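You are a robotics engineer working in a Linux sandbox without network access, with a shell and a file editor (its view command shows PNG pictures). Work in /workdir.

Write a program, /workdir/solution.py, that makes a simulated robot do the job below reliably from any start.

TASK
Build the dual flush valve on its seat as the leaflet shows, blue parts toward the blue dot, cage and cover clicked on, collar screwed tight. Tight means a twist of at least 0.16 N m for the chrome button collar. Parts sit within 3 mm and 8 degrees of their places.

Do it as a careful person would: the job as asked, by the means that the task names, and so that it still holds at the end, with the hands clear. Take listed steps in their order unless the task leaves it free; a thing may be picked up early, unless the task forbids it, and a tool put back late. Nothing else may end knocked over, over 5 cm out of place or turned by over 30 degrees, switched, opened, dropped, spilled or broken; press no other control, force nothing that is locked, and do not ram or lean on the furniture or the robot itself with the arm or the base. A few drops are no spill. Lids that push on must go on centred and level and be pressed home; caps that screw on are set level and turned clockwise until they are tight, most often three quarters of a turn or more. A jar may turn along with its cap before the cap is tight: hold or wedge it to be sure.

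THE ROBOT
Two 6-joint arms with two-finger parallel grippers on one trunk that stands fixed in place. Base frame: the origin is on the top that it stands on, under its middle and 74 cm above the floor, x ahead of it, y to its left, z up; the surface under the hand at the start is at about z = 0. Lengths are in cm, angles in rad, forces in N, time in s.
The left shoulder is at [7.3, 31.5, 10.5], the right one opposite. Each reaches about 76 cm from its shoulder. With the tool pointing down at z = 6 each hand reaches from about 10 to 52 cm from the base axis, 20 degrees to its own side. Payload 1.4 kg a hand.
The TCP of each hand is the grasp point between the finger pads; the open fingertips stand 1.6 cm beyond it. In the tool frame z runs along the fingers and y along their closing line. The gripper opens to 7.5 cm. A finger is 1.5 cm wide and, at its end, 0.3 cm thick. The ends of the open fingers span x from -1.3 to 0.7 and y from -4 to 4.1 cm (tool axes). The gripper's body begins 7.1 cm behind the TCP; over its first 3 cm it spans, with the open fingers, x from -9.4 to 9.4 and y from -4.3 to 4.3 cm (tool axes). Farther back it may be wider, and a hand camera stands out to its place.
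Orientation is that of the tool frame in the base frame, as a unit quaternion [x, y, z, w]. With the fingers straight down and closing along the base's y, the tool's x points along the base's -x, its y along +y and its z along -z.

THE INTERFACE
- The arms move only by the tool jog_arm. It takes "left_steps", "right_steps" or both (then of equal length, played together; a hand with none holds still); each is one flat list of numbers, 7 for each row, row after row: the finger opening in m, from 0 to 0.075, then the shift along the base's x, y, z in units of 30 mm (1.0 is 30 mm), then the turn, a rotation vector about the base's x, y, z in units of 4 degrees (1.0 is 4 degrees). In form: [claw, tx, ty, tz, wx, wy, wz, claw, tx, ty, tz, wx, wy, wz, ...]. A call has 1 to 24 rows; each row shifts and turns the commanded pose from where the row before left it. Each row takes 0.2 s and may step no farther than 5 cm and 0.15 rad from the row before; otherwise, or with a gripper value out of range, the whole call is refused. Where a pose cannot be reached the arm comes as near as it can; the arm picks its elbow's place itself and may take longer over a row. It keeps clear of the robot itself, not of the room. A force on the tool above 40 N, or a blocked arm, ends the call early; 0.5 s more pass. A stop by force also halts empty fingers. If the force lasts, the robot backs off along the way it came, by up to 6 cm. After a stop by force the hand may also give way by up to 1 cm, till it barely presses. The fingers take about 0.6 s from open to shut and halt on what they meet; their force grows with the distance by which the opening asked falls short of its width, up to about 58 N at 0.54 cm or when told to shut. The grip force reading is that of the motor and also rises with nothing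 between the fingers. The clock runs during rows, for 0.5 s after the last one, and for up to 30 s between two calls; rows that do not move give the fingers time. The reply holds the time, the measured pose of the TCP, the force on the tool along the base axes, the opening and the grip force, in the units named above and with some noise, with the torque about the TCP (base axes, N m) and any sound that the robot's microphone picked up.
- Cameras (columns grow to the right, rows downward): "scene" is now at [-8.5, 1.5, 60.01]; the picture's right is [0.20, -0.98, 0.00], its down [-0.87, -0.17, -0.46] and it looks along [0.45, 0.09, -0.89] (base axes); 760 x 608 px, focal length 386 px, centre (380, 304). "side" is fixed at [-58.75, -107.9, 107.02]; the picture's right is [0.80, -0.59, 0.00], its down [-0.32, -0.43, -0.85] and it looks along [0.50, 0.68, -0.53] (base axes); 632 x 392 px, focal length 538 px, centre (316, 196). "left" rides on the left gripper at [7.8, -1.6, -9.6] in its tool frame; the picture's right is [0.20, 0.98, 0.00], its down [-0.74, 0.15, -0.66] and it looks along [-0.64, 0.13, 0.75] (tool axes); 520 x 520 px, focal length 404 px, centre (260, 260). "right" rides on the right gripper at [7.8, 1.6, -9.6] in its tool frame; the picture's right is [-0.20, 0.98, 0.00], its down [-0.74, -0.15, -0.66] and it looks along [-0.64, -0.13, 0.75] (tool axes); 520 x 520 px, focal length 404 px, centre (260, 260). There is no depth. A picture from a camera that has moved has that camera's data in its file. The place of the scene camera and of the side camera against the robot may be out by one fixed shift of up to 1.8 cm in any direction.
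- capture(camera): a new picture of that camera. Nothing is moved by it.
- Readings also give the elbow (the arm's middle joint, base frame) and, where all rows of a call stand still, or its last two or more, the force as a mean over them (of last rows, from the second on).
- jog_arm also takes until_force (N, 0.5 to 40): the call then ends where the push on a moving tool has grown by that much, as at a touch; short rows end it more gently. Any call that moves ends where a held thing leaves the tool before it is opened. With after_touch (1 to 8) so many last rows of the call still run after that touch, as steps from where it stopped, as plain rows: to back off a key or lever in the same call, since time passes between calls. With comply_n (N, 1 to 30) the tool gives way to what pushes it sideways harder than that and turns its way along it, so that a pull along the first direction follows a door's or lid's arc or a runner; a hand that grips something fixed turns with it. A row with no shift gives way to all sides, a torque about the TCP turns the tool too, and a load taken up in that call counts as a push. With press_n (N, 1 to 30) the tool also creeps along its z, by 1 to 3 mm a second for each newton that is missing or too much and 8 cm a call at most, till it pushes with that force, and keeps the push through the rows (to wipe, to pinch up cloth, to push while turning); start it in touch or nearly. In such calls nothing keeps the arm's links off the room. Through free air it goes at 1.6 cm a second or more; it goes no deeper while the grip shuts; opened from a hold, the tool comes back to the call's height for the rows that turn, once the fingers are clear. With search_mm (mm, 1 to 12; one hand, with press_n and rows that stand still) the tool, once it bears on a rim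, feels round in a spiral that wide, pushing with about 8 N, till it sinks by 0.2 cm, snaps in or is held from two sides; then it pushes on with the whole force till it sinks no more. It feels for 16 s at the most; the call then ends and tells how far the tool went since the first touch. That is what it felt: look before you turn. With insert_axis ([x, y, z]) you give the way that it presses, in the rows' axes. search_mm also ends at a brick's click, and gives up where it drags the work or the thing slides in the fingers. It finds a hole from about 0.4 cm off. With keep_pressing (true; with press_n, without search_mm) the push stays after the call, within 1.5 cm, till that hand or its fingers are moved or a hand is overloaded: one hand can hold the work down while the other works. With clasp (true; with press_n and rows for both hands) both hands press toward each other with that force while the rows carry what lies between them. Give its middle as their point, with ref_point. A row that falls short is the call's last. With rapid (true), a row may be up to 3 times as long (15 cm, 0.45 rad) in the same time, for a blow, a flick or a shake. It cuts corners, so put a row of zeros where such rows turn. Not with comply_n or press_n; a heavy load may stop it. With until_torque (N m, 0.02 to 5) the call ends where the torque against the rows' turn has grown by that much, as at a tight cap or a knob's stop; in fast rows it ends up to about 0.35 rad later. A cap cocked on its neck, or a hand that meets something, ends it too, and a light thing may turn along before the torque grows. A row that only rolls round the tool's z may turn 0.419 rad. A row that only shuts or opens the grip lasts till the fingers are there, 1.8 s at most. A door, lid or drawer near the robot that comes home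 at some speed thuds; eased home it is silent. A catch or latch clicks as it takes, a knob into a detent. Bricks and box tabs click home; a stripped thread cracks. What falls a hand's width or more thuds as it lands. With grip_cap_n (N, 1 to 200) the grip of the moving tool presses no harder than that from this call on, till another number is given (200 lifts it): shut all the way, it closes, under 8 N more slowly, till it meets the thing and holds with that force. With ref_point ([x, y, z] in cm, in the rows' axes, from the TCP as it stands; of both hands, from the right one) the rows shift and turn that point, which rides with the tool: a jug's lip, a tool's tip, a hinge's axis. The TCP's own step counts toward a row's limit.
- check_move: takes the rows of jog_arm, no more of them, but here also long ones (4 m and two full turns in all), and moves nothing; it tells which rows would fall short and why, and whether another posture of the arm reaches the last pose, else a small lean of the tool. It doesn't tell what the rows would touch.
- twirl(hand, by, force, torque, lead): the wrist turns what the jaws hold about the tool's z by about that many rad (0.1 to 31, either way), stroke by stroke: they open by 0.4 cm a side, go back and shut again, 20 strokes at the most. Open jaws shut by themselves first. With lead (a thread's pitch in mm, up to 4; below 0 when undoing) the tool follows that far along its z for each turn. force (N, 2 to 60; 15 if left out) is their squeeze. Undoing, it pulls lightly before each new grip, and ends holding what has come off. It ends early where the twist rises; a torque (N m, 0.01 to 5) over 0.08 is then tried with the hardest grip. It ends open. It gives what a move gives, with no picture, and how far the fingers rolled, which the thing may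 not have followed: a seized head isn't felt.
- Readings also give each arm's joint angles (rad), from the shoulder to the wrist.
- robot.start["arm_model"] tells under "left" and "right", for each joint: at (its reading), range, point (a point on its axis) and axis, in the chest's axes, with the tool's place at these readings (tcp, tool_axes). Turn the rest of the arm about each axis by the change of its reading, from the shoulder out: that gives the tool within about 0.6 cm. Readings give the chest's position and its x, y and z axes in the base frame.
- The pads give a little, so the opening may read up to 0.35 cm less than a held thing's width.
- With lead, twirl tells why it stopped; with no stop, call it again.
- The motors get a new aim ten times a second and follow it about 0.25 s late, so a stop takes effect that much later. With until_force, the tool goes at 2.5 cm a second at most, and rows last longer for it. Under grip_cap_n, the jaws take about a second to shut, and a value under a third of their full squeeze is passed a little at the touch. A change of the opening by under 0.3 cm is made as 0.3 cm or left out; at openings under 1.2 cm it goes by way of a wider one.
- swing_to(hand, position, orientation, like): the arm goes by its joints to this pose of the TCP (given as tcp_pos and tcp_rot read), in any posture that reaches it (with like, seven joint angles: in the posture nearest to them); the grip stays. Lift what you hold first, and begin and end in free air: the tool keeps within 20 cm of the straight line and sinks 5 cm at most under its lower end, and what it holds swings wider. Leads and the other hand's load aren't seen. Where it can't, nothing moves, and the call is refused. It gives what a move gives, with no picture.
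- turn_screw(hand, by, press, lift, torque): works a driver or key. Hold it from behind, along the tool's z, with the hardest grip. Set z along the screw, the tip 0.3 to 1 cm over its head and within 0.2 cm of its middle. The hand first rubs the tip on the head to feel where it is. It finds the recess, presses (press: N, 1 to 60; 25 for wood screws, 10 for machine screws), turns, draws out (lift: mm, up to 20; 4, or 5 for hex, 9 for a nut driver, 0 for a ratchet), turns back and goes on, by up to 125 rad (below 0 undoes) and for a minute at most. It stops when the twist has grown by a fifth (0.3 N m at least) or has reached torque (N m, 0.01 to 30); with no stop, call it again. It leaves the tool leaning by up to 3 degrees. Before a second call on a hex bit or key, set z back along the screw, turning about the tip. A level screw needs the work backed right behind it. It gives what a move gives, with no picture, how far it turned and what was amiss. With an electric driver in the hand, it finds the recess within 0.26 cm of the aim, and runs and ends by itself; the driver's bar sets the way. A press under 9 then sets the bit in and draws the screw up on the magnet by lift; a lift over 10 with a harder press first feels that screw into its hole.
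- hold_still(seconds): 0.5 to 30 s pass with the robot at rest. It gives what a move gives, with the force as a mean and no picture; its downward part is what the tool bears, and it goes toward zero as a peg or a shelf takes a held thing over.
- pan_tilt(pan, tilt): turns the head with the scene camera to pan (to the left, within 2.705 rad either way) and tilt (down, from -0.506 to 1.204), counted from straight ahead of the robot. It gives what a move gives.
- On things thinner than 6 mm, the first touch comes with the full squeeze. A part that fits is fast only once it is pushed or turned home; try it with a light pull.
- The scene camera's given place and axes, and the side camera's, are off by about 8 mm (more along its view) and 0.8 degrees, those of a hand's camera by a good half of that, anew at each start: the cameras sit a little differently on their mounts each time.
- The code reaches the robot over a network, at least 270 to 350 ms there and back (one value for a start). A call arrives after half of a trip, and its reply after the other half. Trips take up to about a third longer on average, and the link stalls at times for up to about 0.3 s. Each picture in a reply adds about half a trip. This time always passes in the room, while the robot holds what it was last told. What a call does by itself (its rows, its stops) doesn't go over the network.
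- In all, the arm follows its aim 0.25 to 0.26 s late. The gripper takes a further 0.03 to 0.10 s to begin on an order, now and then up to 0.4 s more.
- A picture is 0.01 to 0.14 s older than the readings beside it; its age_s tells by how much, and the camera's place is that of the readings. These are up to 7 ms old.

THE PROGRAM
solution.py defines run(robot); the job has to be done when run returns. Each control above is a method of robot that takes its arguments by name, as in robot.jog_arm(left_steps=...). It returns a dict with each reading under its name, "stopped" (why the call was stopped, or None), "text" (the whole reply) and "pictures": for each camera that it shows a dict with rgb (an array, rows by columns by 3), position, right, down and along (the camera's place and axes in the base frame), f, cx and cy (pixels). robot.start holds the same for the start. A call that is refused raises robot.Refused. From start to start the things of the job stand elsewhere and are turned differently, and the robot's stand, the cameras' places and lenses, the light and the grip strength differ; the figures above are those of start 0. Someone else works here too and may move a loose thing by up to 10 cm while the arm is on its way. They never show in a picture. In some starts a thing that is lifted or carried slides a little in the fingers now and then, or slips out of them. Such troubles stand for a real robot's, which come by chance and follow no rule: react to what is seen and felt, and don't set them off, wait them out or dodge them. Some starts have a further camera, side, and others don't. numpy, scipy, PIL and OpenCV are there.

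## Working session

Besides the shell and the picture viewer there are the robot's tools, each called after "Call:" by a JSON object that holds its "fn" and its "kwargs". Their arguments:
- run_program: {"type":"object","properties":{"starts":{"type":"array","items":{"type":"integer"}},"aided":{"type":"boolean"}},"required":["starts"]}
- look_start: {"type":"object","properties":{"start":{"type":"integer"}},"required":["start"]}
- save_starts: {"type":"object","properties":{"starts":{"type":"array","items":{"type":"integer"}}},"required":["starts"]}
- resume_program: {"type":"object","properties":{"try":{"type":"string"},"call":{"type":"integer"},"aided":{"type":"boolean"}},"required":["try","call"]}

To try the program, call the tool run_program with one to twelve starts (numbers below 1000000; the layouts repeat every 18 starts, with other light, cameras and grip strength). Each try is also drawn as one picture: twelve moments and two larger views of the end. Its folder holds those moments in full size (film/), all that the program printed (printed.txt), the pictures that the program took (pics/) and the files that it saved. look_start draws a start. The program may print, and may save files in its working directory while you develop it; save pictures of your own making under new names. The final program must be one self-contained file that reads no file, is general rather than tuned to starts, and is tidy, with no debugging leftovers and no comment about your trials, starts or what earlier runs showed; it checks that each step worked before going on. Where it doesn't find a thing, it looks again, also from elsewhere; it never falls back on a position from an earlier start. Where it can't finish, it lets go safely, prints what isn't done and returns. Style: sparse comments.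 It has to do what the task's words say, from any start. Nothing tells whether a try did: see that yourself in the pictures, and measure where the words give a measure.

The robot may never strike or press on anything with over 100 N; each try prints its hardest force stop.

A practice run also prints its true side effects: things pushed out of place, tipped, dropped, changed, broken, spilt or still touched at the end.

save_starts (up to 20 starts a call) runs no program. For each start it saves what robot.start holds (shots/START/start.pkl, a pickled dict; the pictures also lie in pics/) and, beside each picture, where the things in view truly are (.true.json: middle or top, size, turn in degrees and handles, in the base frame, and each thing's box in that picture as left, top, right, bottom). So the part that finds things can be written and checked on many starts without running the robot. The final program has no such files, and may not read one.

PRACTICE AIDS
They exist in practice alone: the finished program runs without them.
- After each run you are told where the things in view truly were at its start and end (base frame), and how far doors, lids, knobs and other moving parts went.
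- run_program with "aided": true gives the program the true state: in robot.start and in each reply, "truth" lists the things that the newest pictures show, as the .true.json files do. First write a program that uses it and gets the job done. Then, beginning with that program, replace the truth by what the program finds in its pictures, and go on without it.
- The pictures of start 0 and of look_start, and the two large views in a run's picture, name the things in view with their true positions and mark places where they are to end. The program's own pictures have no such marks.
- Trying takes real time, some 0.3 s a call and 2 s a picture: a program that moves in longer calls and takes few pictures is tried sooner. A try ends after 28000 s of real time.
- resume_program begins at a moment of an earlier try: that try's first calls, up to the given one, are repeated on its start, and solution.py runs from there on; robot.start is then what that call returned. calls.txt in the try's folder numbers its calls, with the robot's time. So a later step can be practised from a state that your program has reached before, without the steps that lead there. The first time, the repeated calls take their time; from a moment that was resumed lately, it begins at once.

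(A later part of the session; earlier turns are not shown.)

```bash
cd /workdir; cat src/j_plan.py; cat dev/debug.py
```

```text
# ---------------------------------------------------------------- planning grasps

LOOK, HOVER, REGRASP, PITCH = 6.0, 0.7, 4.0, 0.2
Step = namedtuple("Step", "arm T G span opening then goal")
HEIGHTS = np.array([0, 0.15, 0.3, 0.45, 0.6, 0.75, 0.9, 1.3, 1.8, 2.5, 3.5, 5, 7])


def opening_for(width):
    return np.minimum(width + 2.2, 7.3)


def hand_balls(side, opening):
    return np.vstack([finger_balls(opening), palm_balls(side, opening)])


def side_grasps(part, tilts, holds, depths):
    """Tool poses in the part's frame whose jaws close across its axis, and what speaks against each."""
    headings = [h for h in np.arange(24 if part.turns else 1) * 15 * DEG if part.pinch(h)[2] < 1.1]
    heading, tilt, hold, depth = (g.ravel() for g in np.meshgrid(headings, tilts * DEG, holds, depths))
    x, y, stagger = np.array([part.pinch(h) for h in headings])[np.searchsorted(headings, heading)].T
    G = tool_pose(np.c_[x, y, hold], heading, tilt) @ shift(-0.05 - 0.3 * np.sin(2 * tilt) * (depth < 0.5), 0, depth - 1.72)
    cost = 0.4 * (depth < 0.5) + 2 * (depth < 0.3) + 0.25 * np.array([holds.index(h) for h in hold]) + 3 * stagger
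    return G, cost + 1.5 * (part.across is None) * (np.abs(np.cos(heading)) > 0.7)


def reachable(part, G, widths):
    """Which of the tool poses G the open fingers get to without meeting the part."""
    ok = np.zeros(len(G), bool)
    for width in np.unique(widths):
        k = np.flatnonzero(widths == width)
        for opening, back in ((width + 0.7, 0), (opening_for(width), 1), (opening_for(width), 2.5)):
            balls = carry_balls(G[k] @ shift(z=-back), hand_balls(1, opening))
            room = part.shape.distance(balls[..., :3].reshape(-1, 3)).reshape(balls.shape[:-1]) - balls[..., 3]
            k = k[room.min(1) > 0.05]
        ok[k] = True
    return ok


@lru_cache(maxsize=None)
def grasps(part):
    """Tool poses in the part's frame, what speaks against each, and in which of its rests each can be taken."""
    G, cost = side_grasps(part, np.r_[-175:-30:10, -30:40:5, 45:185:10], part.holds, (0.4, 1.0))
    widths = part.widths(G)
    usable, ok = np.zeros((len(part.rests), len(G)), bool), reachable(part, G, widths)
    for width in np.unique(widths[ok]):
        k = np.flatnonzero(ok & (widths == width))
        hand = np.vstack([finger_balls(width + 0.7), palm_balls(1, width), palm_balls(-1, width)])
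        for i, rest in enumerate(part.rests):
            for spin in part.alike()[::6] if part.turns == 0 else [np.eye(4)]:
                T = rest @ spin @ G[k]
                balls = carry_balls(T, hand)
                usable[i, k] |= (np.abs(T[:, 2, 1]) < 0.05) & (T[:, 2, 2] < -0.45) & ((balls[..., 2] - balls[..., 3]).min(1) > 0.1)
    k = usable.any(0)
    return G[k], cost[k], usable[:, k]


@lru_cache(maxsize=None)
def spare_grasps(part):
    """Tool poses in the part's frame from all sides and from end to end, what speaks against each, and the widths."""
    depths, length, found = np.array([0.13, 0.4, 1.0]), np.ptp(part.shape.points[:, 2]), []
    for across, hold in [(part.across, hold) for hold in part.holds] + part.rims:
        G, cost = side_grasps(part, np.arange(-180, 180, 10), [hold], depths)
        found.append((G, cost, np.full(len(G), across) if across else part.widths(G)))
    if length < 5:
        heading, roll, depth = (g.ravel() for g in np.meshgrid(np.arange(24 if part.turns else 1) * 15 * DEG, (1, -1), depths))
        G = pose(rz(heading) @ rx(roll * PI / 2), part.shape.middle) @ shift(-0.05, 0, depth - 1.72)
        found.append((G, 1 + 2 * (depth < 0.3), np.full(len(G), length.round(1))))
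    G, cost, widths = (np.concatenate(a) for a in zip(*found))
    k = reachable(part, G, widths)
    return G[k], cost[k], widths[k]


def strain(q):
    """What speaks against working at joint angles q; infinite where a joint is too near its end."""
    m = margin(q)
    return np.where(m > 0.11, 4 * np.maximum(0.3 - m, 0) + 0.5 * (q[..., 4] - PI / 2) ** 2 + 0.05 * q[..., 5] ** 2, np.inf)


class Planner(Lookout):
    """Chooses the hand and the grasp for a part, and where to set it down in between if no single grasp will do."""

    def rooms(self, arm, part, q, openings):
        """The room around the arm, but for the part, at joint angles q (m x n x 6) with jaws this wide open (n)."""
        room = np.zeros(q.shape[:2])
        for opening in np.unique(openings):
            room[:, openings == opening] = [self.room(arm, step[openings == opening], opening, [part]) for step in q]
        return room

    def table_costs(self, arm, part, poses, G, exact, openings=None):
        """For each pose of the part (n) and grasp (m), the cost of taking it or setting it down, and the best spin."""
        spins, aslant = part.alike(), 0.45 if exact and (part.across or poses[0, 2, 3] > 5) else 0.12
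        if exact:
            poses = shift(z=np.maximum(0.02 - move(poses, part.shape.points)[..., 2].min(1), 0)) @ poses
        T = poses[:, None, None] @ spins[None, :, None] @ G
        cost = np.full(T.shape[:3], np.inf)
        k = np.nonzero((np.abs(T[..., 2, 1]) < (aslant if openings is None else 0.55)) & (T[..., 2, 2] < -0.43))
        T = T[k]
        q = inverse(arm.side, np.array([T, T @ shift(z=-LOOK), shift(z=3) @ T, T @ shift(z=-2.5)][:4 if exact else 2]))
        c = strain(q).max(0) + (np.arccos(-T[:, 2, 2].clip(-1, 1)) / 0.8) ** 2 + 5 * np.abs(T[:, 2, 1])
        c += 0.06 * np.maximum(np.linalg.norm(T[:, :2, 3] - (6, -30 * arm.side), axis=1) - 45, 0)
        ok = np.flatnonzero(c < np.inf)
        if exact and len(ok):
            openings = opening_for(part.widths(G)) if openings is None else openings
            room = self.rooms(arm, part, q[:, ok], openings[k[2][ok]]).min(0)
            c[ok] += np.where(room > 0.08, 2 * np.maximum(0.6 - room, 0), np.inf)
        cost[k] = c
        return cost.min(1), spins[cost.argmin(1)]

    def release_costs(self, arm, part, T, least):
        """For tool poses T at the part's home (n), what speaks against letting go at each of HEIGHTS (m x n)."""
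        heights = HEIGHTS[HEIGHTS < part.clear]
        q, widths = inverse(arm.side, shift(z=heights)[:, None] @ T), part.widths(inv(part.home()) @ T)
        room = self.rooms(arm, part, q, widths + 0.7)
        if part.beside():
            room = np.minimum(room, self.rooms(arm, part, q, widths)) + 0.1
        room = np.minimum.accumulate(room[::-1])[::-1]
        allowed = (room > least) & (heights <= (0 if part.firm else part.entry - 0.25))[:, None]
        return np.where(allowed, 2 * np.maximum(0.4 - room, 0) + 4 * heights[:, None] / (part.entry + 0.5), np.inf)

    def release_height(self, arm, home):
        """How high above home the held part must be let go for the fingers to keep clear of the valve."""
        for least in (0.1, 0.0, -0.15):
            costs = self.release_costs(arm, arm.held, (home @ inv(arm.grip))[None], least)[:, 0]
            if costs.min() < np.inf:
                return HEIGHTS[costs.argmin()]
        raise Trouble(f"the {arm.held.name} sits badly in the fingers")

    def goal_costs(self, arm, part, G, push):
        """For each grasp, the cost of fitting the part, and its best spin."""
        spins = part.spins
        T = (part.home() @ spins[:, None] @ G).reshape(-1, 4, 4)
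        q = inverse(arm.side, shift(z=np.linspace(0, max(part.clear + HOVER, 3), 4))[:, None] @ T)
        lean = np.arccos(-T[:, 2, 2].clip(-1, 1))
        cost = strain(q).max(0) + ((lean - 0.15) / 0.42) ** 2 + 3 * np.maximum(T[:, 2, 0], 0)
        cost += 3 * (lean > 0.68)
        cost[(lean > 0.95) | ~may_press(arm.side, q[0], push)] = np.inf
        ok = np.flatnonzero(cost < np.inf)
        if len(ok):
            cost[ok] += self.release_costs(arm, part, T[ok], 0.1).min(0)
        cost = cost.reshape(len(spins), -1)
        strokes = 12 / np.maximum(np.isfinite(cost).sum(0), 1) * (part.name == "collar")
        askew = 6 * part.beside() * (np.abs(G[:, 0, 1] * G[:, 1, 1]) > 0.3)
        return cost.min(0) + strokes + askew, spins[cost.argmin(0)]

    def free_spots(self, part, count):
        """Places on the table with room around them, spread out."""
        x, y = (g.ravel() for g in np.meshgrid(np.arange(12, 47, 2.0), np.arange(-46, 47, 2.0)))
        spots = np.c_[x, y + self.seat.T[1, 3], 0 * x]
        room = np.linalg.norm(spots[:, None, :2] - [(0, 0), (6, 30), (6, -30)], axis=2).min(1) - 12
        for thing in self.standing(part):
            room = np.minimum(room, thing.shape.distance(move(inv(thing.T), spots + 0.3 * UP)) - 5 * (thing is self.leaflet))
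        room[np.linalg.norm(spots[:, None, :2] - [(6, 30), (6, -30)], axis=2).min(1) > 47] = 0
        chosen = []
        while len(chosen) < count and room.max() > part.shape.radius + 1:
            chosen.append(spots[np.minimum(room, part.shape.radius + 8).argmax()])
            room[np.linalg.norm(spots - chosen[-1], axis=1) < 9] = 0
        return chosen

    def stops(self, part, count=14):
        """Poses on the table at which the part may be set down, with the index of each one's rest."""
        poses = [(pose(rz(yaw), spot) @ rest, i) for spot in self.free_spots(part, count) for i, rest in enumerate(part.rests)
                 for yaw in (np.arange(24) * 15 * DEG if part.turns or i else [0])]
        return np.array([T for T, _ in poses]).reshape(-1, 4, 4), np.array([i for _, i in poses], int)

    def plan(self, part):
        """The next step, which fits the part or sets it down where a better grasp can take it; or None."""

        def step(a, g, then, goal):
            span = float(part.widths(G[g]))
            return Step(self.arms[a], part.T @ spins[a, g], G[g], span, opening_for(span), then, goal)

        G, own, usable = grasps(part)
        takes, spins = (np.array(a)[:, 0] for a in zip(*(self.table_costs(arm, part, part.T[None], G, True) for arm in self.arms)))
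        homes, home_spins = (np.array(a) for a in zip(*(self.goal_costs(arm, part, G, part.push) for arm in self.arms)))
        takes = takes + own + self.dislike(part, spins, G)
        a, g = np.unravel_index((takes + homes).argmin(), takes.shape)
        direct = step(a, g, "fit_part", part.goal @ home_spins[a, g])
        if takes[a, g] + homes[a, g] < takes.min() + homes.min() + REGRASP:
            note("plan", part=part, cost=(takes[a, g], homes[a, g]), G=G[g], arm=self.arms[a])
            return direct
        poses, rests = self.stops(part)
        stop = np.full((len(poses), 2, len(G)), np.inf, np.float32)
        stop_spins = {}

        def weigh(rows, exact):
            k = np.flatnonzero(usable[rests[rows[0]]])
            for i, arm in enumerate(self.arms):
                stop[rows[:, None], i, k], spin = self.table_costs(arm, part, poses[rows], G[k], exact)
                if exact:
                    stop_spins[rows[0], i] = dict(zip(k, spin[0]))

        for rest in np.unique(rests):
            for rows in np.array_split(np.flatnonzero(rests == rest), 14):
                if len(rows):
                    weigh(rows, False)
        for _ in range(40 if len(poses) else 0):
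            onward = homes
            for _ in range(3):
                from_stop = (stop + own + onward).min((1, 2)) + REGRASP
                onward = np.minimum(homes, (stop + from_stop[:, None, None]).min(0))
            a, g = np.unravel_index((takes + onward).argmin(), takes.shape)
            if takes[a, g] + onward[a, g] == np.inf:
                break
            chain_of, holding = [], (a, g)
            while onward[holding] < homes[holding] and len(chain_of) < 4:
                chain_of.append((stop[(slice(None), *holding)] + from_stop).argmin())
                holding = np.unravel_index((stop[chain_of[-1]] + own + onward).argmin(), takes.shape)
            if not chain_of:
                return direct
            unsure = [p for p in chain_of if (p, 0) not in stop_spins]
            if not unsure:
                note("plan", part=part, cost=(takes[a, g], onward[a, g]), G=G[g], arm=self.arms[a], chain=poses[chain_of])
                return step(a, g, "set_down", poses[chain_of[0]] @ stop_spins[chain_of[0], a][g])
            weigh(np.array(unsure[:1]), True)
        return direct if (takes + homes).min() < np.inf else None

    def rescue(self, part):
        """A step that takes a part in an awkward pose by any grasp, to pass it to the other hand; or None."""
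        G, own, widths = spare_grasps(part)
        takes, spins = (np.array(a)[:, 0] for a in zip(*(self.table_costs(arm, part, part.T[None], G, True, widths + 1.4)
                                                          for arm in self.arms)))
        takes, steps = takes + own + self.dislike(part, spins, G), []
        while takes.min() < np.inf and len(steps) < 10:
            a, g = np.unravel_index(takes.argmin(), takes.shape)
            steps.append(Step(self.arms[a], part.T @ spins[a, g], G[g], widths[g], widths[g] + 1.4, "hand_over", None))
            takes[a, np.linalg.norm((G - G[g])[:, :3] * [1, 1, 1, 0.4], axis=(1, 2)) < 0.45] = np.inf
            if self.meeting(self.arms[a], part, G[g], widths[g]):
                note("plan", part=part, cost=(len(steps), widths[g]), G=G[g], arm=self.arms[a], release="RESCUE")
                return steps[-1]
        return steps[0] if steps else None

    def meeting(self, giver, part, held, span):
        """How a part in the grasp held can pass to the other hand: both tools' poses and the part's in the air, and its goal."""
        taker = self.other(giver)
        G, own, _ = grasps(part)
        homes, spins = self.goal_costs(taker, part, G, part.push)
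        x, y, heading, tilt, roll = (g.ravel() for g in np.meshgrid(
            (22, 34), (-10, 0, 10), *(np.arange(*r) * DEG for r in ((0, 360, 20), (20, 125, 20), (0, 360, 30)))))
        tools = tool_pose(np.c_[x, y, 0 * x + 28], heading, tilt) @ pose(rz(roll))
        q = inverse(giver.side, np.array([tools, tools @ shift(z=-LOOK)]))
        k = np.flatnonzero(margin(q).min(0) > 0.2)
        k = k[self.room(giver, q[0, k], span) > 2]
        tools, q, best = tools[k], q[:, k], (np.inf, None)
        given = carry_balls(held @ shift(z=[0, -1.5, -3]), hand_balls(giver.side, span + 1.0)).reshape(-1, 4)
        for g in np.argsort(homes + own)[:30]:
            if homes[g] + own[g] >= best[0]:
                break
            opening = opening_for(float(part.widths(G[g])))
            rooms = np.min([ball_gaps(carry_balls(part.alike() @ G[g] @ shift(z=-back), hand_balls(taker.side, width)), given)
                            for back, width in ((0, opening - 2.2), (0, opening), (2, opening))], 0)
            alike, rooms = part.alike()[rooms > 0.15], rooms[rooms > 0.15]
            poses = tools[:, None] @ inv(held) @ alike
            p = inverse(taker.side, np.array([poses @ G[g], poses @ G[g] @ shift(z=-LOOK)]))
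            upward = (poses @ G[g] @ taker.mount)[..., 2, 2]
            costs = homes[g] + own[g] + strain(p).max(0) + strain(q).max(0)[:, None] + 3 * np.maximum(1 - rooms, 0) + 2 * (1 + upward)
            for i, j in zip(*np.unravel_index(np.argsort(costs, None)[:20], costs.shape)):
                ours, theirs = robot_balls(giver, q[0, i], span), robot_balls(taker, p[0, i, j], opening)
                apart = min(ball_gaps(ours[:-16], theirs), ball_gaps(theirs[:-16], ours))
                if costs[i, j] < best[0] and apart > 1 and self.room(taker, p[:, i, j], opening).min() > 2:
                    best = costs[i, j], (tools[i], poses[i, j] @ G[g], poses[i, j], part.goal @ spins[g])
        return best[1]

    def dislike(self, part, spins, G):
        """A cost for grasps like those that have failed on this part."""
        R = (part.T @ spins @ G)[..., :3, :3]
        cost = np.zeros(R.shape[:2])
        for arm, failed in part.failed:
            a = self.arms.index(arm)
            cost[a] += 3 * np.exp(-((R[a] - failed[:3, :3]) ** 2).sum((1, 2)) / 0.3)
        return cost


# ================================================================ development only
import os, pickle, time, traceback
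np.set_printoptions(precision=2, suppress=True, linewidth=200)
DEV = dict(n=0, calls=0, log=open("log.txt", "w"), t0=time.time(), job=None, truth={})
RESUME = None
STOP = None
FORGET = None


def say(*a):
    print(f"[{DEV['calls']}]", *a, file=DEV["log"], flush=True)


def six(d):
    return "[" + " ".join(f"{x * 10:.1f}" for x in d[:3]) + "mm " + " ".join(f"{x / DEG:.1f}" for x in d[3:]) + "deg]"


def overlay(view, edges):
    im = cv2.resize(view.rgb[:int(view.size[1]), :, ::-1], None, fx=1.5, fy=1.5, interpolation=cv2.INTER_CUBIC)
    for e in edges:
        if e.view is view and len(e.local):
            px = view.project(move(e.body.T, e.local))
            ok = (e.score * np.exp(-0.5 * e.misses() ** 2)).max(1) > 0.25 if hasattr(e, "score") else np.ones(len(px), bool)
            for p, o in zip(px, ok):
                q = ((p + 0.5) * 1.5 - 0.5) * 16
                cv2.circle(im, (int(q[0]), int(q[1])), 14, (255, 0, 255) if o else (0, 255, 255), -1, cv2.LINE_AA, 4)
    return im


def save(tag, views, edges):
    name = f"o{DEV['calls']:04d}_{tag.replace(' ', '_')}.jpg"
    cv2.imwrite(name, np.hstack([overlay(v, edges) for v in views]), [cv2.IMWRITE_JPEG_QUALITY, 80])


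def state_of(job):
    arms = [{k: v for k, v in vars(a).items() if k not in ("robot", "held")} | {"held": a.held and a.held.name} for a in job.arms]
    things = {t.name: {k: v for k, v in vars(t).items() if k in ("T", "doubt", "fitted", "not_at", "last_seen", "odds")} for t in job.things}
    return dict(arms=arms, things=things, head_error=job.head_error, clicks=job.robot.clicks)


def restore(job, s):
    names = {t.name: t for t in job.things}
    for t in job.things:
        vars(t).update(s["things"][t.name])
    for a, d in zip(job.arms, s["arms"]):
        vars(a).update(d)
        a.held = names.get(d["held"])
    job.head_error = s["head_error"]
    job.robot.clicks = s.get("clicks", sum(p.fitted and p.push > 0 for p in job.parts))
    for p in job.parts:
        if FORGET and FORGET in p.name: p.T = None
        if p.fitted:
            p.T = p.spun_like(p.T, p.home())


def checkpoint(tag=""):
    if DEV["job"] is not None:
        DEV.setdefault("states", {})[DEV["calls"]] = pickle.dumps(state_of(DEV["job"]))


def note(tag, **k):
    part, arm = k.get("part"), k.get("arm")
    name = part.name if part else ""
    if tag == "calibrated":
        m = k["misfit"][:6 * len(k["sightings"])].reshape(-1, 6) * spread(0.08, 0.2)
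        say(tag, len(k["sightings"]), "seat", k["x"][:3], (k["x"][3:].reshape(2, -1) * k["doubts"] * np.r_[[1e3] * 11, 10, 10, 10]).round().astype(int).tolist(), "rms", six(np.sqrt((m ** 2).mean(0))))
    elif tag == "begin":
        if part.fitted:
            return
        say("=====", name, f"{time.time() - DEV['t0']:.0f}s")
        checkpoint()
        if STOP and name == STOP:
            raise SystemExit
    elif tag == "plan":
        G = k["G"]
        say(tag, name, arm.name, "cost %.1f+%.1f" % k["cost"], "tilt %.0f" % (np.arctan2(-G[2, 0], -G[2, 2]) / DEG), "tcp z %.2f" % G[2, 3], "at", part.T[:3, 3],
            k.get("release", ""), [(T[:2, 3].round(), round(T[2, 2], 1)) for T in k.get("chain", [])])
    elif tag == "inspect":
        b = Body(part.shape, k["T"])
        e = Edges(k["view"], b, k["bodies"] + [b])
        if len(e.local) > 3:
            e.search(2)
        say(tag, name, "score %.2f" % k["score"], "edges %.2f %.0f" % (e.support() if len(e.local) > 3 else (0, 0)), "moved", six(gap(k.get("was", part.T), part.spun_like(k["T"], part.T))), "z %.2f" % k["T"][2, 3])
        save("inspect " + name, [k["view"]], [e])
    elif tag in ("held", "placed"):
        sup = lambda f: " ".join("%.2f/%.0f" % e.support() for e in k["edges"] if f(e) and len(e.local) > 3)
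        say(tag, name, "own", sup(lambda e: e.body is part), "base", sup(lambda e: e.body is part.base), *(("grip", six(k["moved"]), "local", six(k["local"])) if tag == "held" else ()))
        save(tag + " " + name, k["views"], k["edges"])
    elif tag == "stray":
        found = sorted(k["found"], key=lambda m: -m[0])
        if found:
            b = Body(part.shape, found[0][1])
            edges = [Edges(v, b, k["bodies"] + [b]) for v in k["views"]]
            for e in edges:
                if len(e.local) > 3:
                    e.search(2)
            save("stray " + name, k["views"], edges)
        say(tag, name, [("%.2f" % s, move(T, part.shape.middle).round(1).tolist(), round(lean_of(T) / DEG)) for s, T in found[:3]])
    elif tag == "slips":
        if k["best"] > k["first"] * 1.03 or k["best"] < 0.3:
            say("SLIP", name, "%.2f -> %.2f" % (k["first"], k["best"]), six(k["moved"]))
    elif tag == "valve view":
        if len(k["scores"]) > 1:
            say("VIEW", k["scores"], six(k["moved"]))
    elif tag == "trouble":
        say("TROUBLE", k["what"] if isinstance(k["what"], Trouble) else "\n".join(l for l in traceback.format_exc().splitlines() if not l.strip().startswith(("~", "^")))[-900:])
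    elif tag in ("hover", "result"):
        say("  " + tag, name, six(k["off"]))
    elif arm is not None:
        say("  " + tag, {a: b for a, b in k.items() if a not in ("arm", "miss", "part")}, six(k["miss"]) if "miss" in k else "", "F", arm.force, "M", arm.torque, "w", arm.width)
    else:
        say(tag, k)


class Spy:
    def __init__(self, robot):
        self.inner, self.start, self.Refused = robot, robot.start, robot.Refused

    def __getattr__(self, name):
        def call(**k):
            reply = getattr(self.inner, name)(**k)
            DEV["calls"] += 1
            if name == "jog_arm":
                DEV.setdefault("jogs", []).append((DEV["calls"], k, {a: b for a, b in reply.items() if a != "pictures"}))
            extra = [l for l in reply["text"].split("\n") if not l.startswith(("left_", "right_", "clock", "chest", "head pan", "left joints", "right joints"))]
            if name == "jog_arm" and (reply["stopped"] or any(w in reply["text"].lower() for w in ("reach", "heard"))):
                say("   REPLY", reply["stopped"], extra)
            for t in reply.get("truth") or []:
                DEV["truth"][t["name"]] = t
            return reply
        return call


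real_run, real_init, real_survey = run, Job.__init__, Job.survey


def dev_init(self, robot):
    if RESUME:
        robot.start = pickle.load(open(f"/workdir/runs/{RESUME[0]}/start.pkl", "rb"))
    pickle.dump(robot.start, open("start.pkl", "wb"))
    real_init(self, robot)
    DEV["job"] = self


def dev_survey(self):
    if RESUME and DEV["calls"]:
        pass
    elif RESUME:
        DEV["calls"] = RESUME[1]
        states = pickle.load(open(f"/workdir/runs/{RESUME[0]}/states.pkl", "rb"))
        if RESUME[1] in states:
            restore(self, pickle.loads(states[RESUME[1]]))
        else:
            s, args = pickle.loads(pickle.load(open(f"/workdir/runs/{RESUME[0]}/looks.pkl", "rb"))[RESUME[1], "sight_placed"])
            restore(self, s)
            names = {t.name: t for t in self.things} | {a.name: a for a in self.arms}
            self.verify([names[n] for n in args[0]], names[args[1]])
            if names[args[1]].beside():
                self.verify([names[n] for n in args[0]], names[args[1]].twin)
    else:
        real_survey(self)
        say("found", {t.name: None if t.T is None else t.middle()[:2].round(1).tolist() for t in self.things})
        DEV["found"] = 1
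    return True


Job.__init__, Job.survey = dev_init, dev_survey


def hook(name):
    real = getattr(Job, name)

    def hooked(self, *a, **k):
        DEV.setdefault("looks", {})[DEV["calls"], name] = pickle.dumps((state_of(self), [[getattr(y, "name", None) for y in x] if isinstance(x, list) else None if isinstance(x, View) else getattr(x, "name", x) for x in a]))
        return real(self, *a, **k)
    setattr(Job, name, hooked)


for n in ("sight_held", "inspect", "sight_placed", "plan", "search", "sight_stray", "review"):
    hook(n)


def run(robot):
    try:
        real_run(Spy(robot))
    except SystemExit:
        checkpoint()
    except Exception:
        say("\n".join(l for l in traceback.format_exc().splitlines() if not l.strip().startswith(("~", "^")))[-900:])
        print(traceback.format_exc().splitlines()[-1])
    finally:
        say("end", f"{time.time() - DEV['t0']:.0f}s")
        pickle.dump(DEV.get("states", {}), open("states.pkl", "wb"))
        pickle.dump(DEV.get("jogs", []), open("jogs.pkl", "wb"))
        pickle.dump(DEV.get("looks", {}), open("looks.pkl", "wb"))
```

```bash
cd /workdir; for r in 054_start86 054_start94 060_start5082; do echo "#### $r"; awk '/===== blue button/{f=1} f' runs/$r/log.txt | grep -v settle | cut -c1-200; done
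```

```text
#### 054_start86
[462] ===== blue button 893s
[465] inspect blue button score 0.78 edges 0.86 87 moved [0.4 2.5 2.3mm -0.3 0.1 0.9deg] z 0.24
[468]   reach {'crept': array([ 0., -0.,  0.])} [0.3 1.3 1.1mm -0.3 -0.0 0.1deg] F [ 0.  -0.8  0.7] M [0.04 0.07 0.03] w 6.29
[469]   gripped {}  F [-0.32 -0.13  1.01] M [-0.02  0.08  0.03] w 4.05
[477] held blue button own 0.70/95 0.51/17 base 0.48/104 0.65/93 grip [-0.1 -0.1 0.0mm 0.2 -0.0 0.2deg] local [0.6 -0.4 0.4mm 0.1 0.0 0.2deg]
[477]   hover blue button [2.2 0.8 15.0mm -0.2 -1.0 -0.6deg]
[482] held blue button own 0.65/96 0.53/17 base 0.48/117 0.65/93 grip [-0.0 -0.1 0.0mm 0.2 -0.0 0.2deg] local [-0.4 -1.6 0.6mm 0.1 -0.2 0.1deg]
[482]   hover blue button [1.4 0.9 -1.6mm -0.2 -0.3 -0.1deg]
[488] held blue button own 0.64/96 0.48/17 base 0.47/115 0.64/93 grip [-0.0 0.0 0.0mm 0.0 0.0 0.0deg] local [-0.3 -1.6 0.8mm 0.2 -0.1 0.1deg]
[488]   hover blue button [0.3 -0.1 -0.2mm 0.2 -0.4 0.1deg]
[489]   sink {'rows': 6, 'gone': 1.69} [0.4 -0.5 -16.9mm 0.1 0.3 0.0deg] F [2.41 0.   1.4 ] M [ 0.02  0.07 -0.03] w 4.05
[489]   sunk {'height': 0.18, 'release': 0.15, 'askew': 0.0}  F [2.41 0.   1.4 ] M [ 0.02  0.07 -0.03] w 4.05
[494] placed blue button own 0.71/98 0.30/25 base 0.45/115 0.64/92
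[494]   result blue button [0.4 -1.1 0.9mm 1.7 -0.6 0.8deg]
[494] ===== green button 932s
[494] plan green button left cost 0.6+3.4 tilt 20 tcp z 3.22 at [16.66 -2.77  0.  ]  []
[499] inspect green button score 0.79 edges 0.81 89 moved [-2.0 0.1 1.7mm 0.3 -0.4 0.7deg] z 0.17
[502]   reach {'crept': array([ 0.,  0., -0.])} [1.0 1.5 0.2mm 0.2 0.1 0.4deg] F [-0.5  0.3  1.3] M [ 0.04  0.   -0.01] w 4.16
[503]   gripped {}  F [ 0.06 -0.09  1.17] M [-0.01  0.04 -0.01] w 1.92
[509] held green button own 0.56/57 0.45/40 base 0.71/168 0.54/52 grip [0.1 0.0 -0.0mm -0.1 0.2 -0.2deg] local [1.0 1.1 1.2mm 0.0 -0.3 0.3deg]
[509]   hover green button [-0.2 6.6 11.6mm 0.4 0.0 0.7deg]
[512] held green button own 0.52/65 0.37/30 base 0.71/166 0.55/52 grip [-0.1 -0.0 0.1mm 0.2 -0.1 0.0deg] local [0.1 0.3 0.9mm -0.1 -0.4 0.2deg]
[512]   hover green button [0.8 -0.4 -0.8mm -0.2 0.2 -0.7deg]
[514] held green button own 0.53/65 0.35/30 base 0.70/168 0.56/53 grip [0.0 -0.0 -0.0mm 0.0 -0.0 -0.0deg] local [0.2 0.3 0.9mm -0.0 -0.4 0.2deg]
[514]   hover green button [0.1 -9.4 12.7mm -0.2 0.2 -0.5deg]
[519] held green button own 0.54/67 0.65/27 base 0.73/163 0.54/53 grip [-0.0 -0.0 0.0mm -0.0 -0.0 -0.2deg] local [0.9 1.1 0.4mm -0.0 -0.2 0.5deg]
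[519]   hover green button [-0.8 -1.0 0.4mm 0.2 -0.1 0.8deg]
[524] held green button own 0.57/66 0.65/26 base 0.73/163 0.55/53 grip [0.0 -0.0 0.0mm -0.0 0.0 -0.0deg] local [0.9 1.3 0.8mm -0.1 -0.3 0.4deg]
[524]   hover green button [-0.3 0.1 -0.2mm 0.0 0.2 0.2deg]
[525]   sink {'rows': 4, 'gone': 0.67} [1.7 -0.6 -6.7mm -0.6 -0.8 0.0deg] F [ 1.95 -2.61  3.22] M [0.1  0.   0.04] w 1.89
[526]   sink {'rows': 2, 'gone': 0.72} [1.7 -1.3 -7.2mm -1.1 -1.2 -0.2deg] F [ 1.21 -1.78  3.53] M [0.   0.   0.01] w 1.89
[528] held green button own 0.54/69 0.53/31 base 0.73/162 0.53/52 grip [0.0 -0.0 -0.0mm 0.0 -0.0 -0.0deg] local [0.9 1.3 0.4mm 0.2 -0.2 0.5deg]
[528]   sunk {'height': 0.82, 'release': 0.9, 'askew': 0.34}  F [ 1.21 -1.78  3.53] M [0.   0.   0.01] w 1.89
[533] placed green button own 0.62/53 0.50/28 base 0.76/157 0.54/52
[533]   result green button [-2.1 0.0 0.4mm -2.9 -4.7 -7.3deg]
[538]   sink {'rows': 9, 'gone': 0.61} [2.2 -1.0 -6.1mm -0.8 -1.4 -0.0deg] F [ 2.63 -1.12  4.45] M [ 0.01  0.1  -0.04] w 0.0
[538]   tapped {} [1.4 -3.5 0.9mm -1.1 -1.4 -0.5deg] F [ 2.63 -1.12  4.45] M [ 0.01  0.1  -0.04] w 0.0
[544] placed green button own 0.56/55 0.56/28 base 0.77/157 0.57/52
[544]   result green button [-0.1 -0.8 0.3mm -1.0 1.9 -6.8deg]
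[546] placed blue button own 0.69/59 0.63/29 base 0.77/158 0.57/52
[546]   result blue button [0.1 -0.8 0.3mm 1.8 -0.7 -7.0deg]
[550] end 1013s
#### 054_start94
[491] ===== blue button 905s
[491] plan blue button left cost 5.5+5.8 tilt -5 tcp z 2.61 at [10.35 20.66  0.  ]  [(array([13., 53.]), np.float64(1.0))]
[496] inspect blue button score 0.81 edges 0.85 95 moved [-3.6 1.0 1.9mm 0.0 0.1 -0.1deg] z 0.20
[499]   reach {'crept': array([-0.,  0., -0.])} [0.1 2.3 -0.7mm 0.7 -0.0 0.1deg] F [-0.9 -0.1  1.1] M [ 0.07 -0.04  0.02] w 5.99
[500]   gripped {}  F [ 0.51 -0.51  0.94] M [ 0.   -0.04 -0.04] w 3.7
[503]    REPLY stopped in row 13 (left hand): the held thing left the tool; the commanded pose is now the measured one ['stopped in row 13 (left hand): the held thing left the tool; the commanded pose
[503] TROUBLE the left arm stopped short (the blue button slipped out)
[508] search {'low': {'blue button': 0.0}}
[510] search {'low': {'blue button': 0.0}}
[512] search {'low': {'blue button': 0.37}}
[514] search {'low': {}}
[514] plan blue button left cost 0.6+1.2 tilt 20 tcp z 3.22 at [13.8  53.68  0.64]  []
[516] inspect blue button score 0.76 edges 0.77 112 moved [-1.2 1.4 0.1mm 0.3 0.1 0.2deg] z 0.64
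[519]   reach {'crept': array([-0., -0., -0.])} [0.3 0.1 -0.2mm -0.1 -0.1 -0.2deg] F [-0.3  0.5  0.5] M [-0.01  0.03 -0.01] w 4.22
[520]   gripped {}  F [-0.41 -0.22  0.96] M [-0.02  0.02 -0.02] w 1.89
[526] held blue button own 0.54/78 0.39/39 base 0.69/173 0.51/53 grip [0.0 0.0 -0.0mm -0.1 0.1 -0.1deg] local [0.9 0.3 1.0mm -0.1 -0.2 0.1deg]
[526]   hover blue button [-3.3 -0.0 14.1mm 0.1 0.4 -0.0deg]
[533] held blue button own 0.51/86 0.43/38 base 0.69/182 0.51/53 grip [-0.0 0.0 0.0mm 0.0 0.0 -0.0deg] local [1.2 -0.4 1.5mm -0.0 -0.2 0.1deg]
[533]   hover blue button [0.1 1.1 0.4mm -0.1 0.0 0.3deg]
[537] held blue button own 0.51/88 0.36/39 base 0.70/184 0.51/53 grip [-0.1 0.0 0.1mm 0.1 0.0 0.0deg] local [1.2 -0.4 1.3mm -0.1 -0.2 0.1deg]
[537]   hover blue button [0.1 0.4 -0.6mm 0.2 0.1 0.1deg]
[538]   sink {'rows': 8, 'gone': 1.83} [0.4 -0.4 -18.3mm -0.7 -0.6 0.0deg] F [ 2.13 -2.24  2.6 ] M [ 0.02  0.02 -0.03] w 1.89
[539]   sink {'rows': 2, 'gone': 1.85} [0.4 -0.3 -18.5mm -0.8 -0.7 0.1deg] F [ 0.96 -1.51  4.42] M [0.03 0.07 0.01] w 1.89
[539]   sunk {'height': -0.01, 'release': 0.0, 'askew': 0.0}  F [ 0.96 -1.51  4.42] M [0.03 0.07 0.01] w 1.89
[544] placed blue button own 0.65/73 0.58/48 base 0.71/150 0.52/53
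[544]   result blue button [-0.9 -1.3 0.5mm 4.0 -0.6 0.7deg]
[544] ===== green button 977s
[544] plan green button left cost 0.7+3.7 tilt 25 tcp z 3.21 at [15.25 -9.53  0.  ]  []
[548] inspect green button score 0.47 edges 0.72 87 moved [-0.5 -2.4 2.4mm -0.4 -0.0 1.1deg] z 0.24
[551]   reach {'crept': array([-0., -0.,  0.])} [-0.6 -0.8 0.0mm -0.4 0.3 -0.1deg] F [ 0.3 -0.4  0.9] M [ 0.05  0.05 -0.03] w 4.29
[552]   gripped {}  F [-0.09  0.94  0.38] M [ 0.    0.   -0.02] w 1.92
[559] held green button own 0.43/54 0.52/35 base 0.70/121 0.53/44 grip [0.0 -0.0 -0.0mm 0.1 -0.2 -0.4deg] local [1.8 0.6 1.8mm -0.2 -0.3 0.2deg]
[559]   hover green button [-1.4 6.9 10.4mm -0.7 0.9 0.7deg]
[563] SLIP green button 0.39 -> 0.41 [-0.1 0.1 0.2mm 0.0 0.1 -0.0deg]
[563] held green button own 0.39/60 0.51/27 base 0.71/148 0.53/44 grip [-0.0 -0.0 -0.0mm 0.1 -0.1 -0.0deg] local [0.9 -0.4 2.3mm -0.2 -0.3 0.1deg]
[563]   hover green button [-0.5 0.7 -0.6mm -0.0 -0.1 0.2deg]
[565] held green button own 0.38/60 0.52/27 base 0.70/147 0.53/44 grip [0.0 -0.0 0.0mm 0.1 0.1 0.0deg] local [1.2 -0.4 2.3mm -0.2 -0.2 0.1deg]
[565]   hover green button [-0.9 -8.3 12.9mm -0.3 -0.2 0.3deg]
[572] held green button own 0.48/61 0.66/25 base 0.72/159 0.52/44 grip [0.1 -0.0 -0.1mm 0.0 0.1 -0.1deg] local [2.2 1.1 1.7mm -0.3 -0.2 0.2deg]
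[572]   hover green button [-1.3 -1.2 -0.4mm 0.2 0.2 -0.2deg]
[580] held green button own 0.47/63 0.64/25 base 0.72/158 0.53/44 grip [-0.0 -0.0 0.0mm 0.0 0.0 0.1deg] local [2.1 1.1 1.7mm -0.3 -0.1 0.1deg]
[580]   hover green button [0.1 -0.1 -0.9mm -0.2 -0.2 -0.7deg]
[581]   sink {'rows': 4, 'gone': 0.44} [1.5 -2.1 -4.3mm -1.0 -0.8 0.2deg] F [ 0.88 -2.9   2.66] M [0.05 0.   0.03] w 1.92
[582]   sink {'rows': 4, 'gone': 0.08} [0.6 0.4 -0.8mm -4.0 -1.5 -1.0deg] F [-1.69 -1.03  7.06] M [0.09 0.   0.04] w 1.92
[584] held green button own 0.40/65 0.61/27 base 0.69/161 0.54/44 grip [0.1 0.0 -0.1mm -0.2 -0.0 -0.3deg] local [2.3 1.3 0.2mm 0.1 -0.1 0.3deg]
[584]   sunk {'height': 0.91, 'release': 0.9, 'askew': 0.63}  F [-1.69 -1.03  7.06] M [0.09 0.   0.04] w 1.92
[588] VIEW [0.39, 0.58] [-2.1 -0.9 -1.0mm 0.3 0.3 -0.2deg]
[588] held green button own 0.39/59 0.55/30 base 0.71/132 0.52/44 grip [-0.0 -0.0 -0.0mm 0.0 -0.1 -0.1deg] local [2.3 1.1 1.6mm -0.3 -0.3 0.2deg]
[588]   hover green button [1.9 1.8 10.0mm -5.7 -2.2 -1.7deg]
[594] held green button own 0.56/61 0.53/24 base 0.71/159 0.51/44 grip [0.0 -0.0 0.0mm 0.0 0.1 0.0deg] local [2.1 1.0 1.5mm -0.2 -0.1 0.2deg]
[594]   hover green button [-3.1 4.3 5.8mm 0.8 1.3 -0.1deg]
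[605] held green button own 0.49/64 0.63/25 base 0.71/161 0.50/44 grip [-0.1 -0.0 -0.1mm -0.0 -0.4 -0.3deg] local [2.3 1.0 1.7mm -0.4 -0.2 0.1deg]
[605]   hover green button [-0.2 0.6 -0.3mm 0.0 -0.2 0.1deg]
[606]   sink {'rows': 4, 'gone': 0.46} [1.0 -1.3 -4.6mm -0.8 -0.7 0.1deg] F [ 1.05 -2.6   2.93] M [ 0.05 -0.01  0.06] w 1.92
[607]   sink {'rows': 4, 'gone': 0.04} [0.0 1.0 -0.4mm -5.2 -2.3 -1.7deg] F [-1.7  -1.67  7.02] M [0.12 0.03 0.06] w 1.89
[609] held green button own 0.41/64 0.61/25 base 0.71/159 0.54/44 grip [0.0 0.0 -0.0mm -0.2 0.0 -0.2deg] local [2.1 1.6 0.3mm 0.1 0.0 0.1deg]
[609]   sunk {'height': 0.93, 'release': 0.9, 'askew': 0.55}  F [-1.7  -1.67  7.02] M [0.12 0.03 0.06] w 1.89
[614] placed green button own 0.66/59 0.43/33 base 0.72/141 0.52/44
[614]   result green button [-2.8 1.4 6.7mm -19.5 -23.6 -3.4deg]
[619]   sink {'rows': 9, 'gone': 1.35} [2.0 -0.8 -13.5mm -0.8 -1.2 0.4deg] F [ 1.53 -1.61  3.27] M [ 0.05  0.02 -0.01] w 0.0
[619]   tapped {} [1.9 -0.8 -6.4mm -0.4 -0.9 -0.1deg] F [ 1.53 -1.61  3.27] M [ 0.05  0.02 -0.01] w 0.0
[625] placed green button own 0.58/51 0.47/25 base 0.72/134 0.53/44
[625]   result green button [-0.4 0.6 -0.2mm -5.4 -2.4 -1.6deg]
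[627] placed blue button own 0.60/59 0.71/29 base 0.70/135 0.54/44
[627]   result blue button [0.4 -0.3 0.5mm -0.9 1.0 -7.7deg]
[631] end 1118s
#### 060_start5082
[448] ===== blue button 815s
[448] plan blue button left cost 0.0+5.5 tilt -0 tcp z 2.62 at [26.66 43.23  0.  ]  [(array([18., 11.]), np.float64(1.0))]
[450] inspect blue button score 0.65 edges 0.79 91 moved [-0.9 2.7 2.4mm 0.6 -0.1 0.3deg] z 0.24
[453]   reach {'crept': array([ 0.,  0., -0.])} [-0.3 -0.8 0.9mm 0.2 -0.0 -0.3deg] F [-0.9  0.8 -0.1] M [-0.02  0.    0.  ] w 4.19
[454]   gripped {}  F [-0.14 -0.49  0.78] M [-0.02  0.02  0.04] w 1.92
[459] SLIP blue button 0.16 -> 0.16 [0.7 -0.1 1.2mm 0.7 0.1 -0.8deg]
[462]   sink {'rows': 9, 'gone': 1.42} [0.1 -0.6 -14.2mm 0.0 0.0 0.0deg] F [-0.42  0.2   2.39] M [-0.01  0.14 -0.01] w 1.92
[462]   set down {} [-1.4 -0.7 0.7mm -0.0 0.5 -0.3deg] F [-0.42  0.2   2.39] M [-0.01  0.14 -0.01] w 1.92
[465] plan blue button left cost 0.8+0.6 tilt 20 tcp z 3.22 at [18.14 10.64  0.  ]  []
[468] inspect blue button score 0.62 edges 0.75 82 moved [-2.5 -1.4 2.0mm -0.0 0.3 -0.6deg] z 0.20
[471]   reach {'crept': array([ 0., -0., -0.])} [0.7 0.5 -0.3mm 0.2 -0.3 0.0deg] F [ 0.1 -0.7  1.3] M [ 0.01 -0.02  0.  ] w 4.22
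[472]   gripped {}  F [-0.09  0.03  0.84] M [ 0.04 -0.04  0.02] w 1.89
[478] VIEW [0.24, 0.61] [-2.5 0.8 -1.4mm 0.3 0.9 -0.1deg]
[478] held blue button own 0.58/70 0.53/47 base 0.72/173 0.57/60 grip [0.1 0.0 -0.0mm -0.1 0.3 -0.1deg] local [3.5 -0.9 3.2mm -0.3 -0.9 0.1deg]
[478]   hover blue button [-3.0 0.7 19.3mm 1.0 1.2 0.3deg]
[484] held blue button own 0.58/69 0.65/43 base 0.72/180 0.58/60 grip [0.0 0.0 -0.0mm -0.1 0.1 -0.0deg] local [2.2 -1.0 0.8mm 0.0 -0.2 -0.2deg]
[484]   hover blue button [1.7 -0.2 2.3mm 0.0 -0.3 0.4deg]
[487] held blue button own 0.59/71 0.57/43 base 0.72/182 0.59/61 grip [0.1 -0.0 -0.1mm 0.0 0.3 0.0deg] local [2.3 -0.9 0.6mm 0.1 -0.2 -0.2deg]
[487]   hover blue button [-0.3 -0.2 -0.1mm 0.3 0.2 0.1deg]
[488]   sink {'rows': 8, 'gone': 1.91} [0.5 -0.7 -19.1mm -0.2 -0.7 -0.0deg] F [ 2.11 -0.4   2.74] M [-0.01  0.07  0.01] w 1.89
[489]   sink {'rows': 2, 'gone': 1.92} [0.4 -0.8 -19.2mm -0.2 -0.8 -0.0deg] F [1.12 0.09 4.28] M [ 0.01  0.05 -0.01] w 1.89
[489]   sunk {'height': -0.03, 'release': 0.0, 'askew': 0.0}  F [1.12 0.09 4.28] M [ 0.01  0.05 -0.01] w 1.89
[494] placed blue button own 0.66/70 0.72/54 base 0.74/169 0.57/61
[494]   result blue button [-0.4 -0.9 0.3mm 3.6 0.5 -0.7deg]
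[494] ===== green button 880s
[494] plan green button left cost 0.0+8.0 tilt -0 tcp z 2.62 at [9.39 1.12 0.  ]  [(array([18., 13.]), np.float64(1.0))]
[498] inspect green button score 0.55 edges 0.80 95 moved [-5.3 -0.8 4.2mm -0.5 0.5 0.1deg] z 0.42
[501]   reach {'crept': array([-0.,  0., -0.])} [-0.6 -0.1 0.3mm -0.3 0.1 0.2deg] F [0.5 0.4 0.3] M [0.04 0.01 0.  ] w 4.31
[502]   gripped {}  F [0.23 0.09 0.8 ] M [ 0.01  0.02 -0.03] w 1.92
[506] SLIP green button 0.14 -> 0.14 [-0.1 0.1 0.9mm -0.9 -1.1 -0.2deg]
[509]   sink {'rows': 9, 'gone': 1.04} [0.5 -0.7 -10.4mm -0.3 -0.0 -0.0deg] F [ 0.19 -0.13  2.73] M [ 0.03  0.14 -0.03] w 1.92
[509]   set down {} [0.7 -0.3 2.2mm 0.4 0.5 0.2deg] F [ 0.19 -0.13  2.73] M [ 0.03  0.14 -0.03] w 1.92
[512] plan green button left cost 0.8+3.1 tilt 20 tcp z 3.22 at [17.81 12.72  0.  ]  []
[515] inspect green button score 0.66 edges 0.77 89 moved [-2.9 -1.5 1.8mm 0.6 0.5 0.1deg] z 0.18
[518]   reach {'crept': array([-0.,  0.,  0.])} [1.4 0.9 -0.8mm 0.2 -0.3 0.2deg] F [-0.4 -0.1  0.8] M [ 0.04 -0.05  0.02] w 4.22
[519]   gripped {}  F [ 0.01 -0.34  1.  ] M [ 0.03  0.06 -0.02] w 1.92
[525] held green button own 0.54/58 0.58/38 base 0.77/152 0.58/53 grip [0.2 -0.0 0.0mm 0.0 0.6 -0.4deg] local [2.4 -0.7 0.4mm 0.0 -0.2 0.0deg]
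[525]   hover green button [-1.4 8.7 11.0mm -1.0 0.3 0.9deg]
[529] held green button own 0.52/67 0.65/32 base 0.76/159 0.58/53 grip [0.1 -0.1 -0.2mm 0.1 -0.0 0.3deg] local [2.0 -1.2 0.6mm 0.0 -0.2 -0.0deg]
[529]   hover green button [-0.3 -0.3 -0.4mm 0.1 0.2 -1.0deg]
[531] held green button own 0.53/67 0.64/32 base 0.78/159 0.59/53 grip [0.1 0.0 -0.2mm -0.1 0.1 0.0deg] local [2.0 -1.1 0.7mm 0.0 -0.2 -0.0deg]
[531]   hover green button [-0.6 -9.3 13.1mm 0.1 0.2 -1.0deg]
[534] held green button own 0.55/64 0.66/30 base 0.77/163 0.61/53 grip [0.1 0.0 -0.0mm -0.1 0.4 -0.2deg] local [2.5 0.3 0.6mm 0.0 -0.0 0.2deg]
[534]   hover green button [0.1 -1.3 -0.4mm 0.2 -0.2 0.9deg]
[537] held green button own 0.57/62 0.71/30 base 0.77/162 0.63/53 grip [0.1 0.0 -0.1mm -0.1 0.1 -0.2deg] local [2.7 0.0 0.6mm -0.1 0.1 0.2deg]
[537]   hover green button [-0.3 0.8 1.0mm -0.1 0.1 0.8deg]
[538]   sink {'rows': 4, 'gone': 0.74} [0.4 -1.5 -7.4mm -0.7 -1.0 -0.5deg] F [ 0.93 -1.12  2.43] M [ 0.02  0.07 -0.05] w 1.92
[539]   sink {'rows': 2, 'gone': 0.8} [0.8 -1.6 -8.0mm -1.1 -1.5 -0.5deg] F [ 0.11 -1.2   4.5 ] M [0.1  0.03 0.05] w 1.92
[541] held green button own 0.58/66 0.54/32 base 0.75/159 0.61/53 grip [0.1 0.0 0.0mm 0.0 0.2 -0.1deg] local [2.4 0.3 0.0mm 0.0 0.1 0.1deg]
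[541]   sunk {'height': 0.85, 'release': 0.9, 'askew': 0.25}  F [ 0.11 -1.2   4.5 ] M [0.1  0.03 0.05] w 1.92
[546] placed green button own 0.64/56 0.61/30 base 0.78/153 0.61/53
[546]   result green button [-1.9 -0.3 -0.0mm -2.0 -2.7 -6.2deg]
[548] placed blue button own 0.61/56 0.82/33 base 0.79/154 0.61/53
[548]   result blue button [-0.2 -0.2 0.2mm 1.5 0.4 -4.3deg]
[551] end 964s
```

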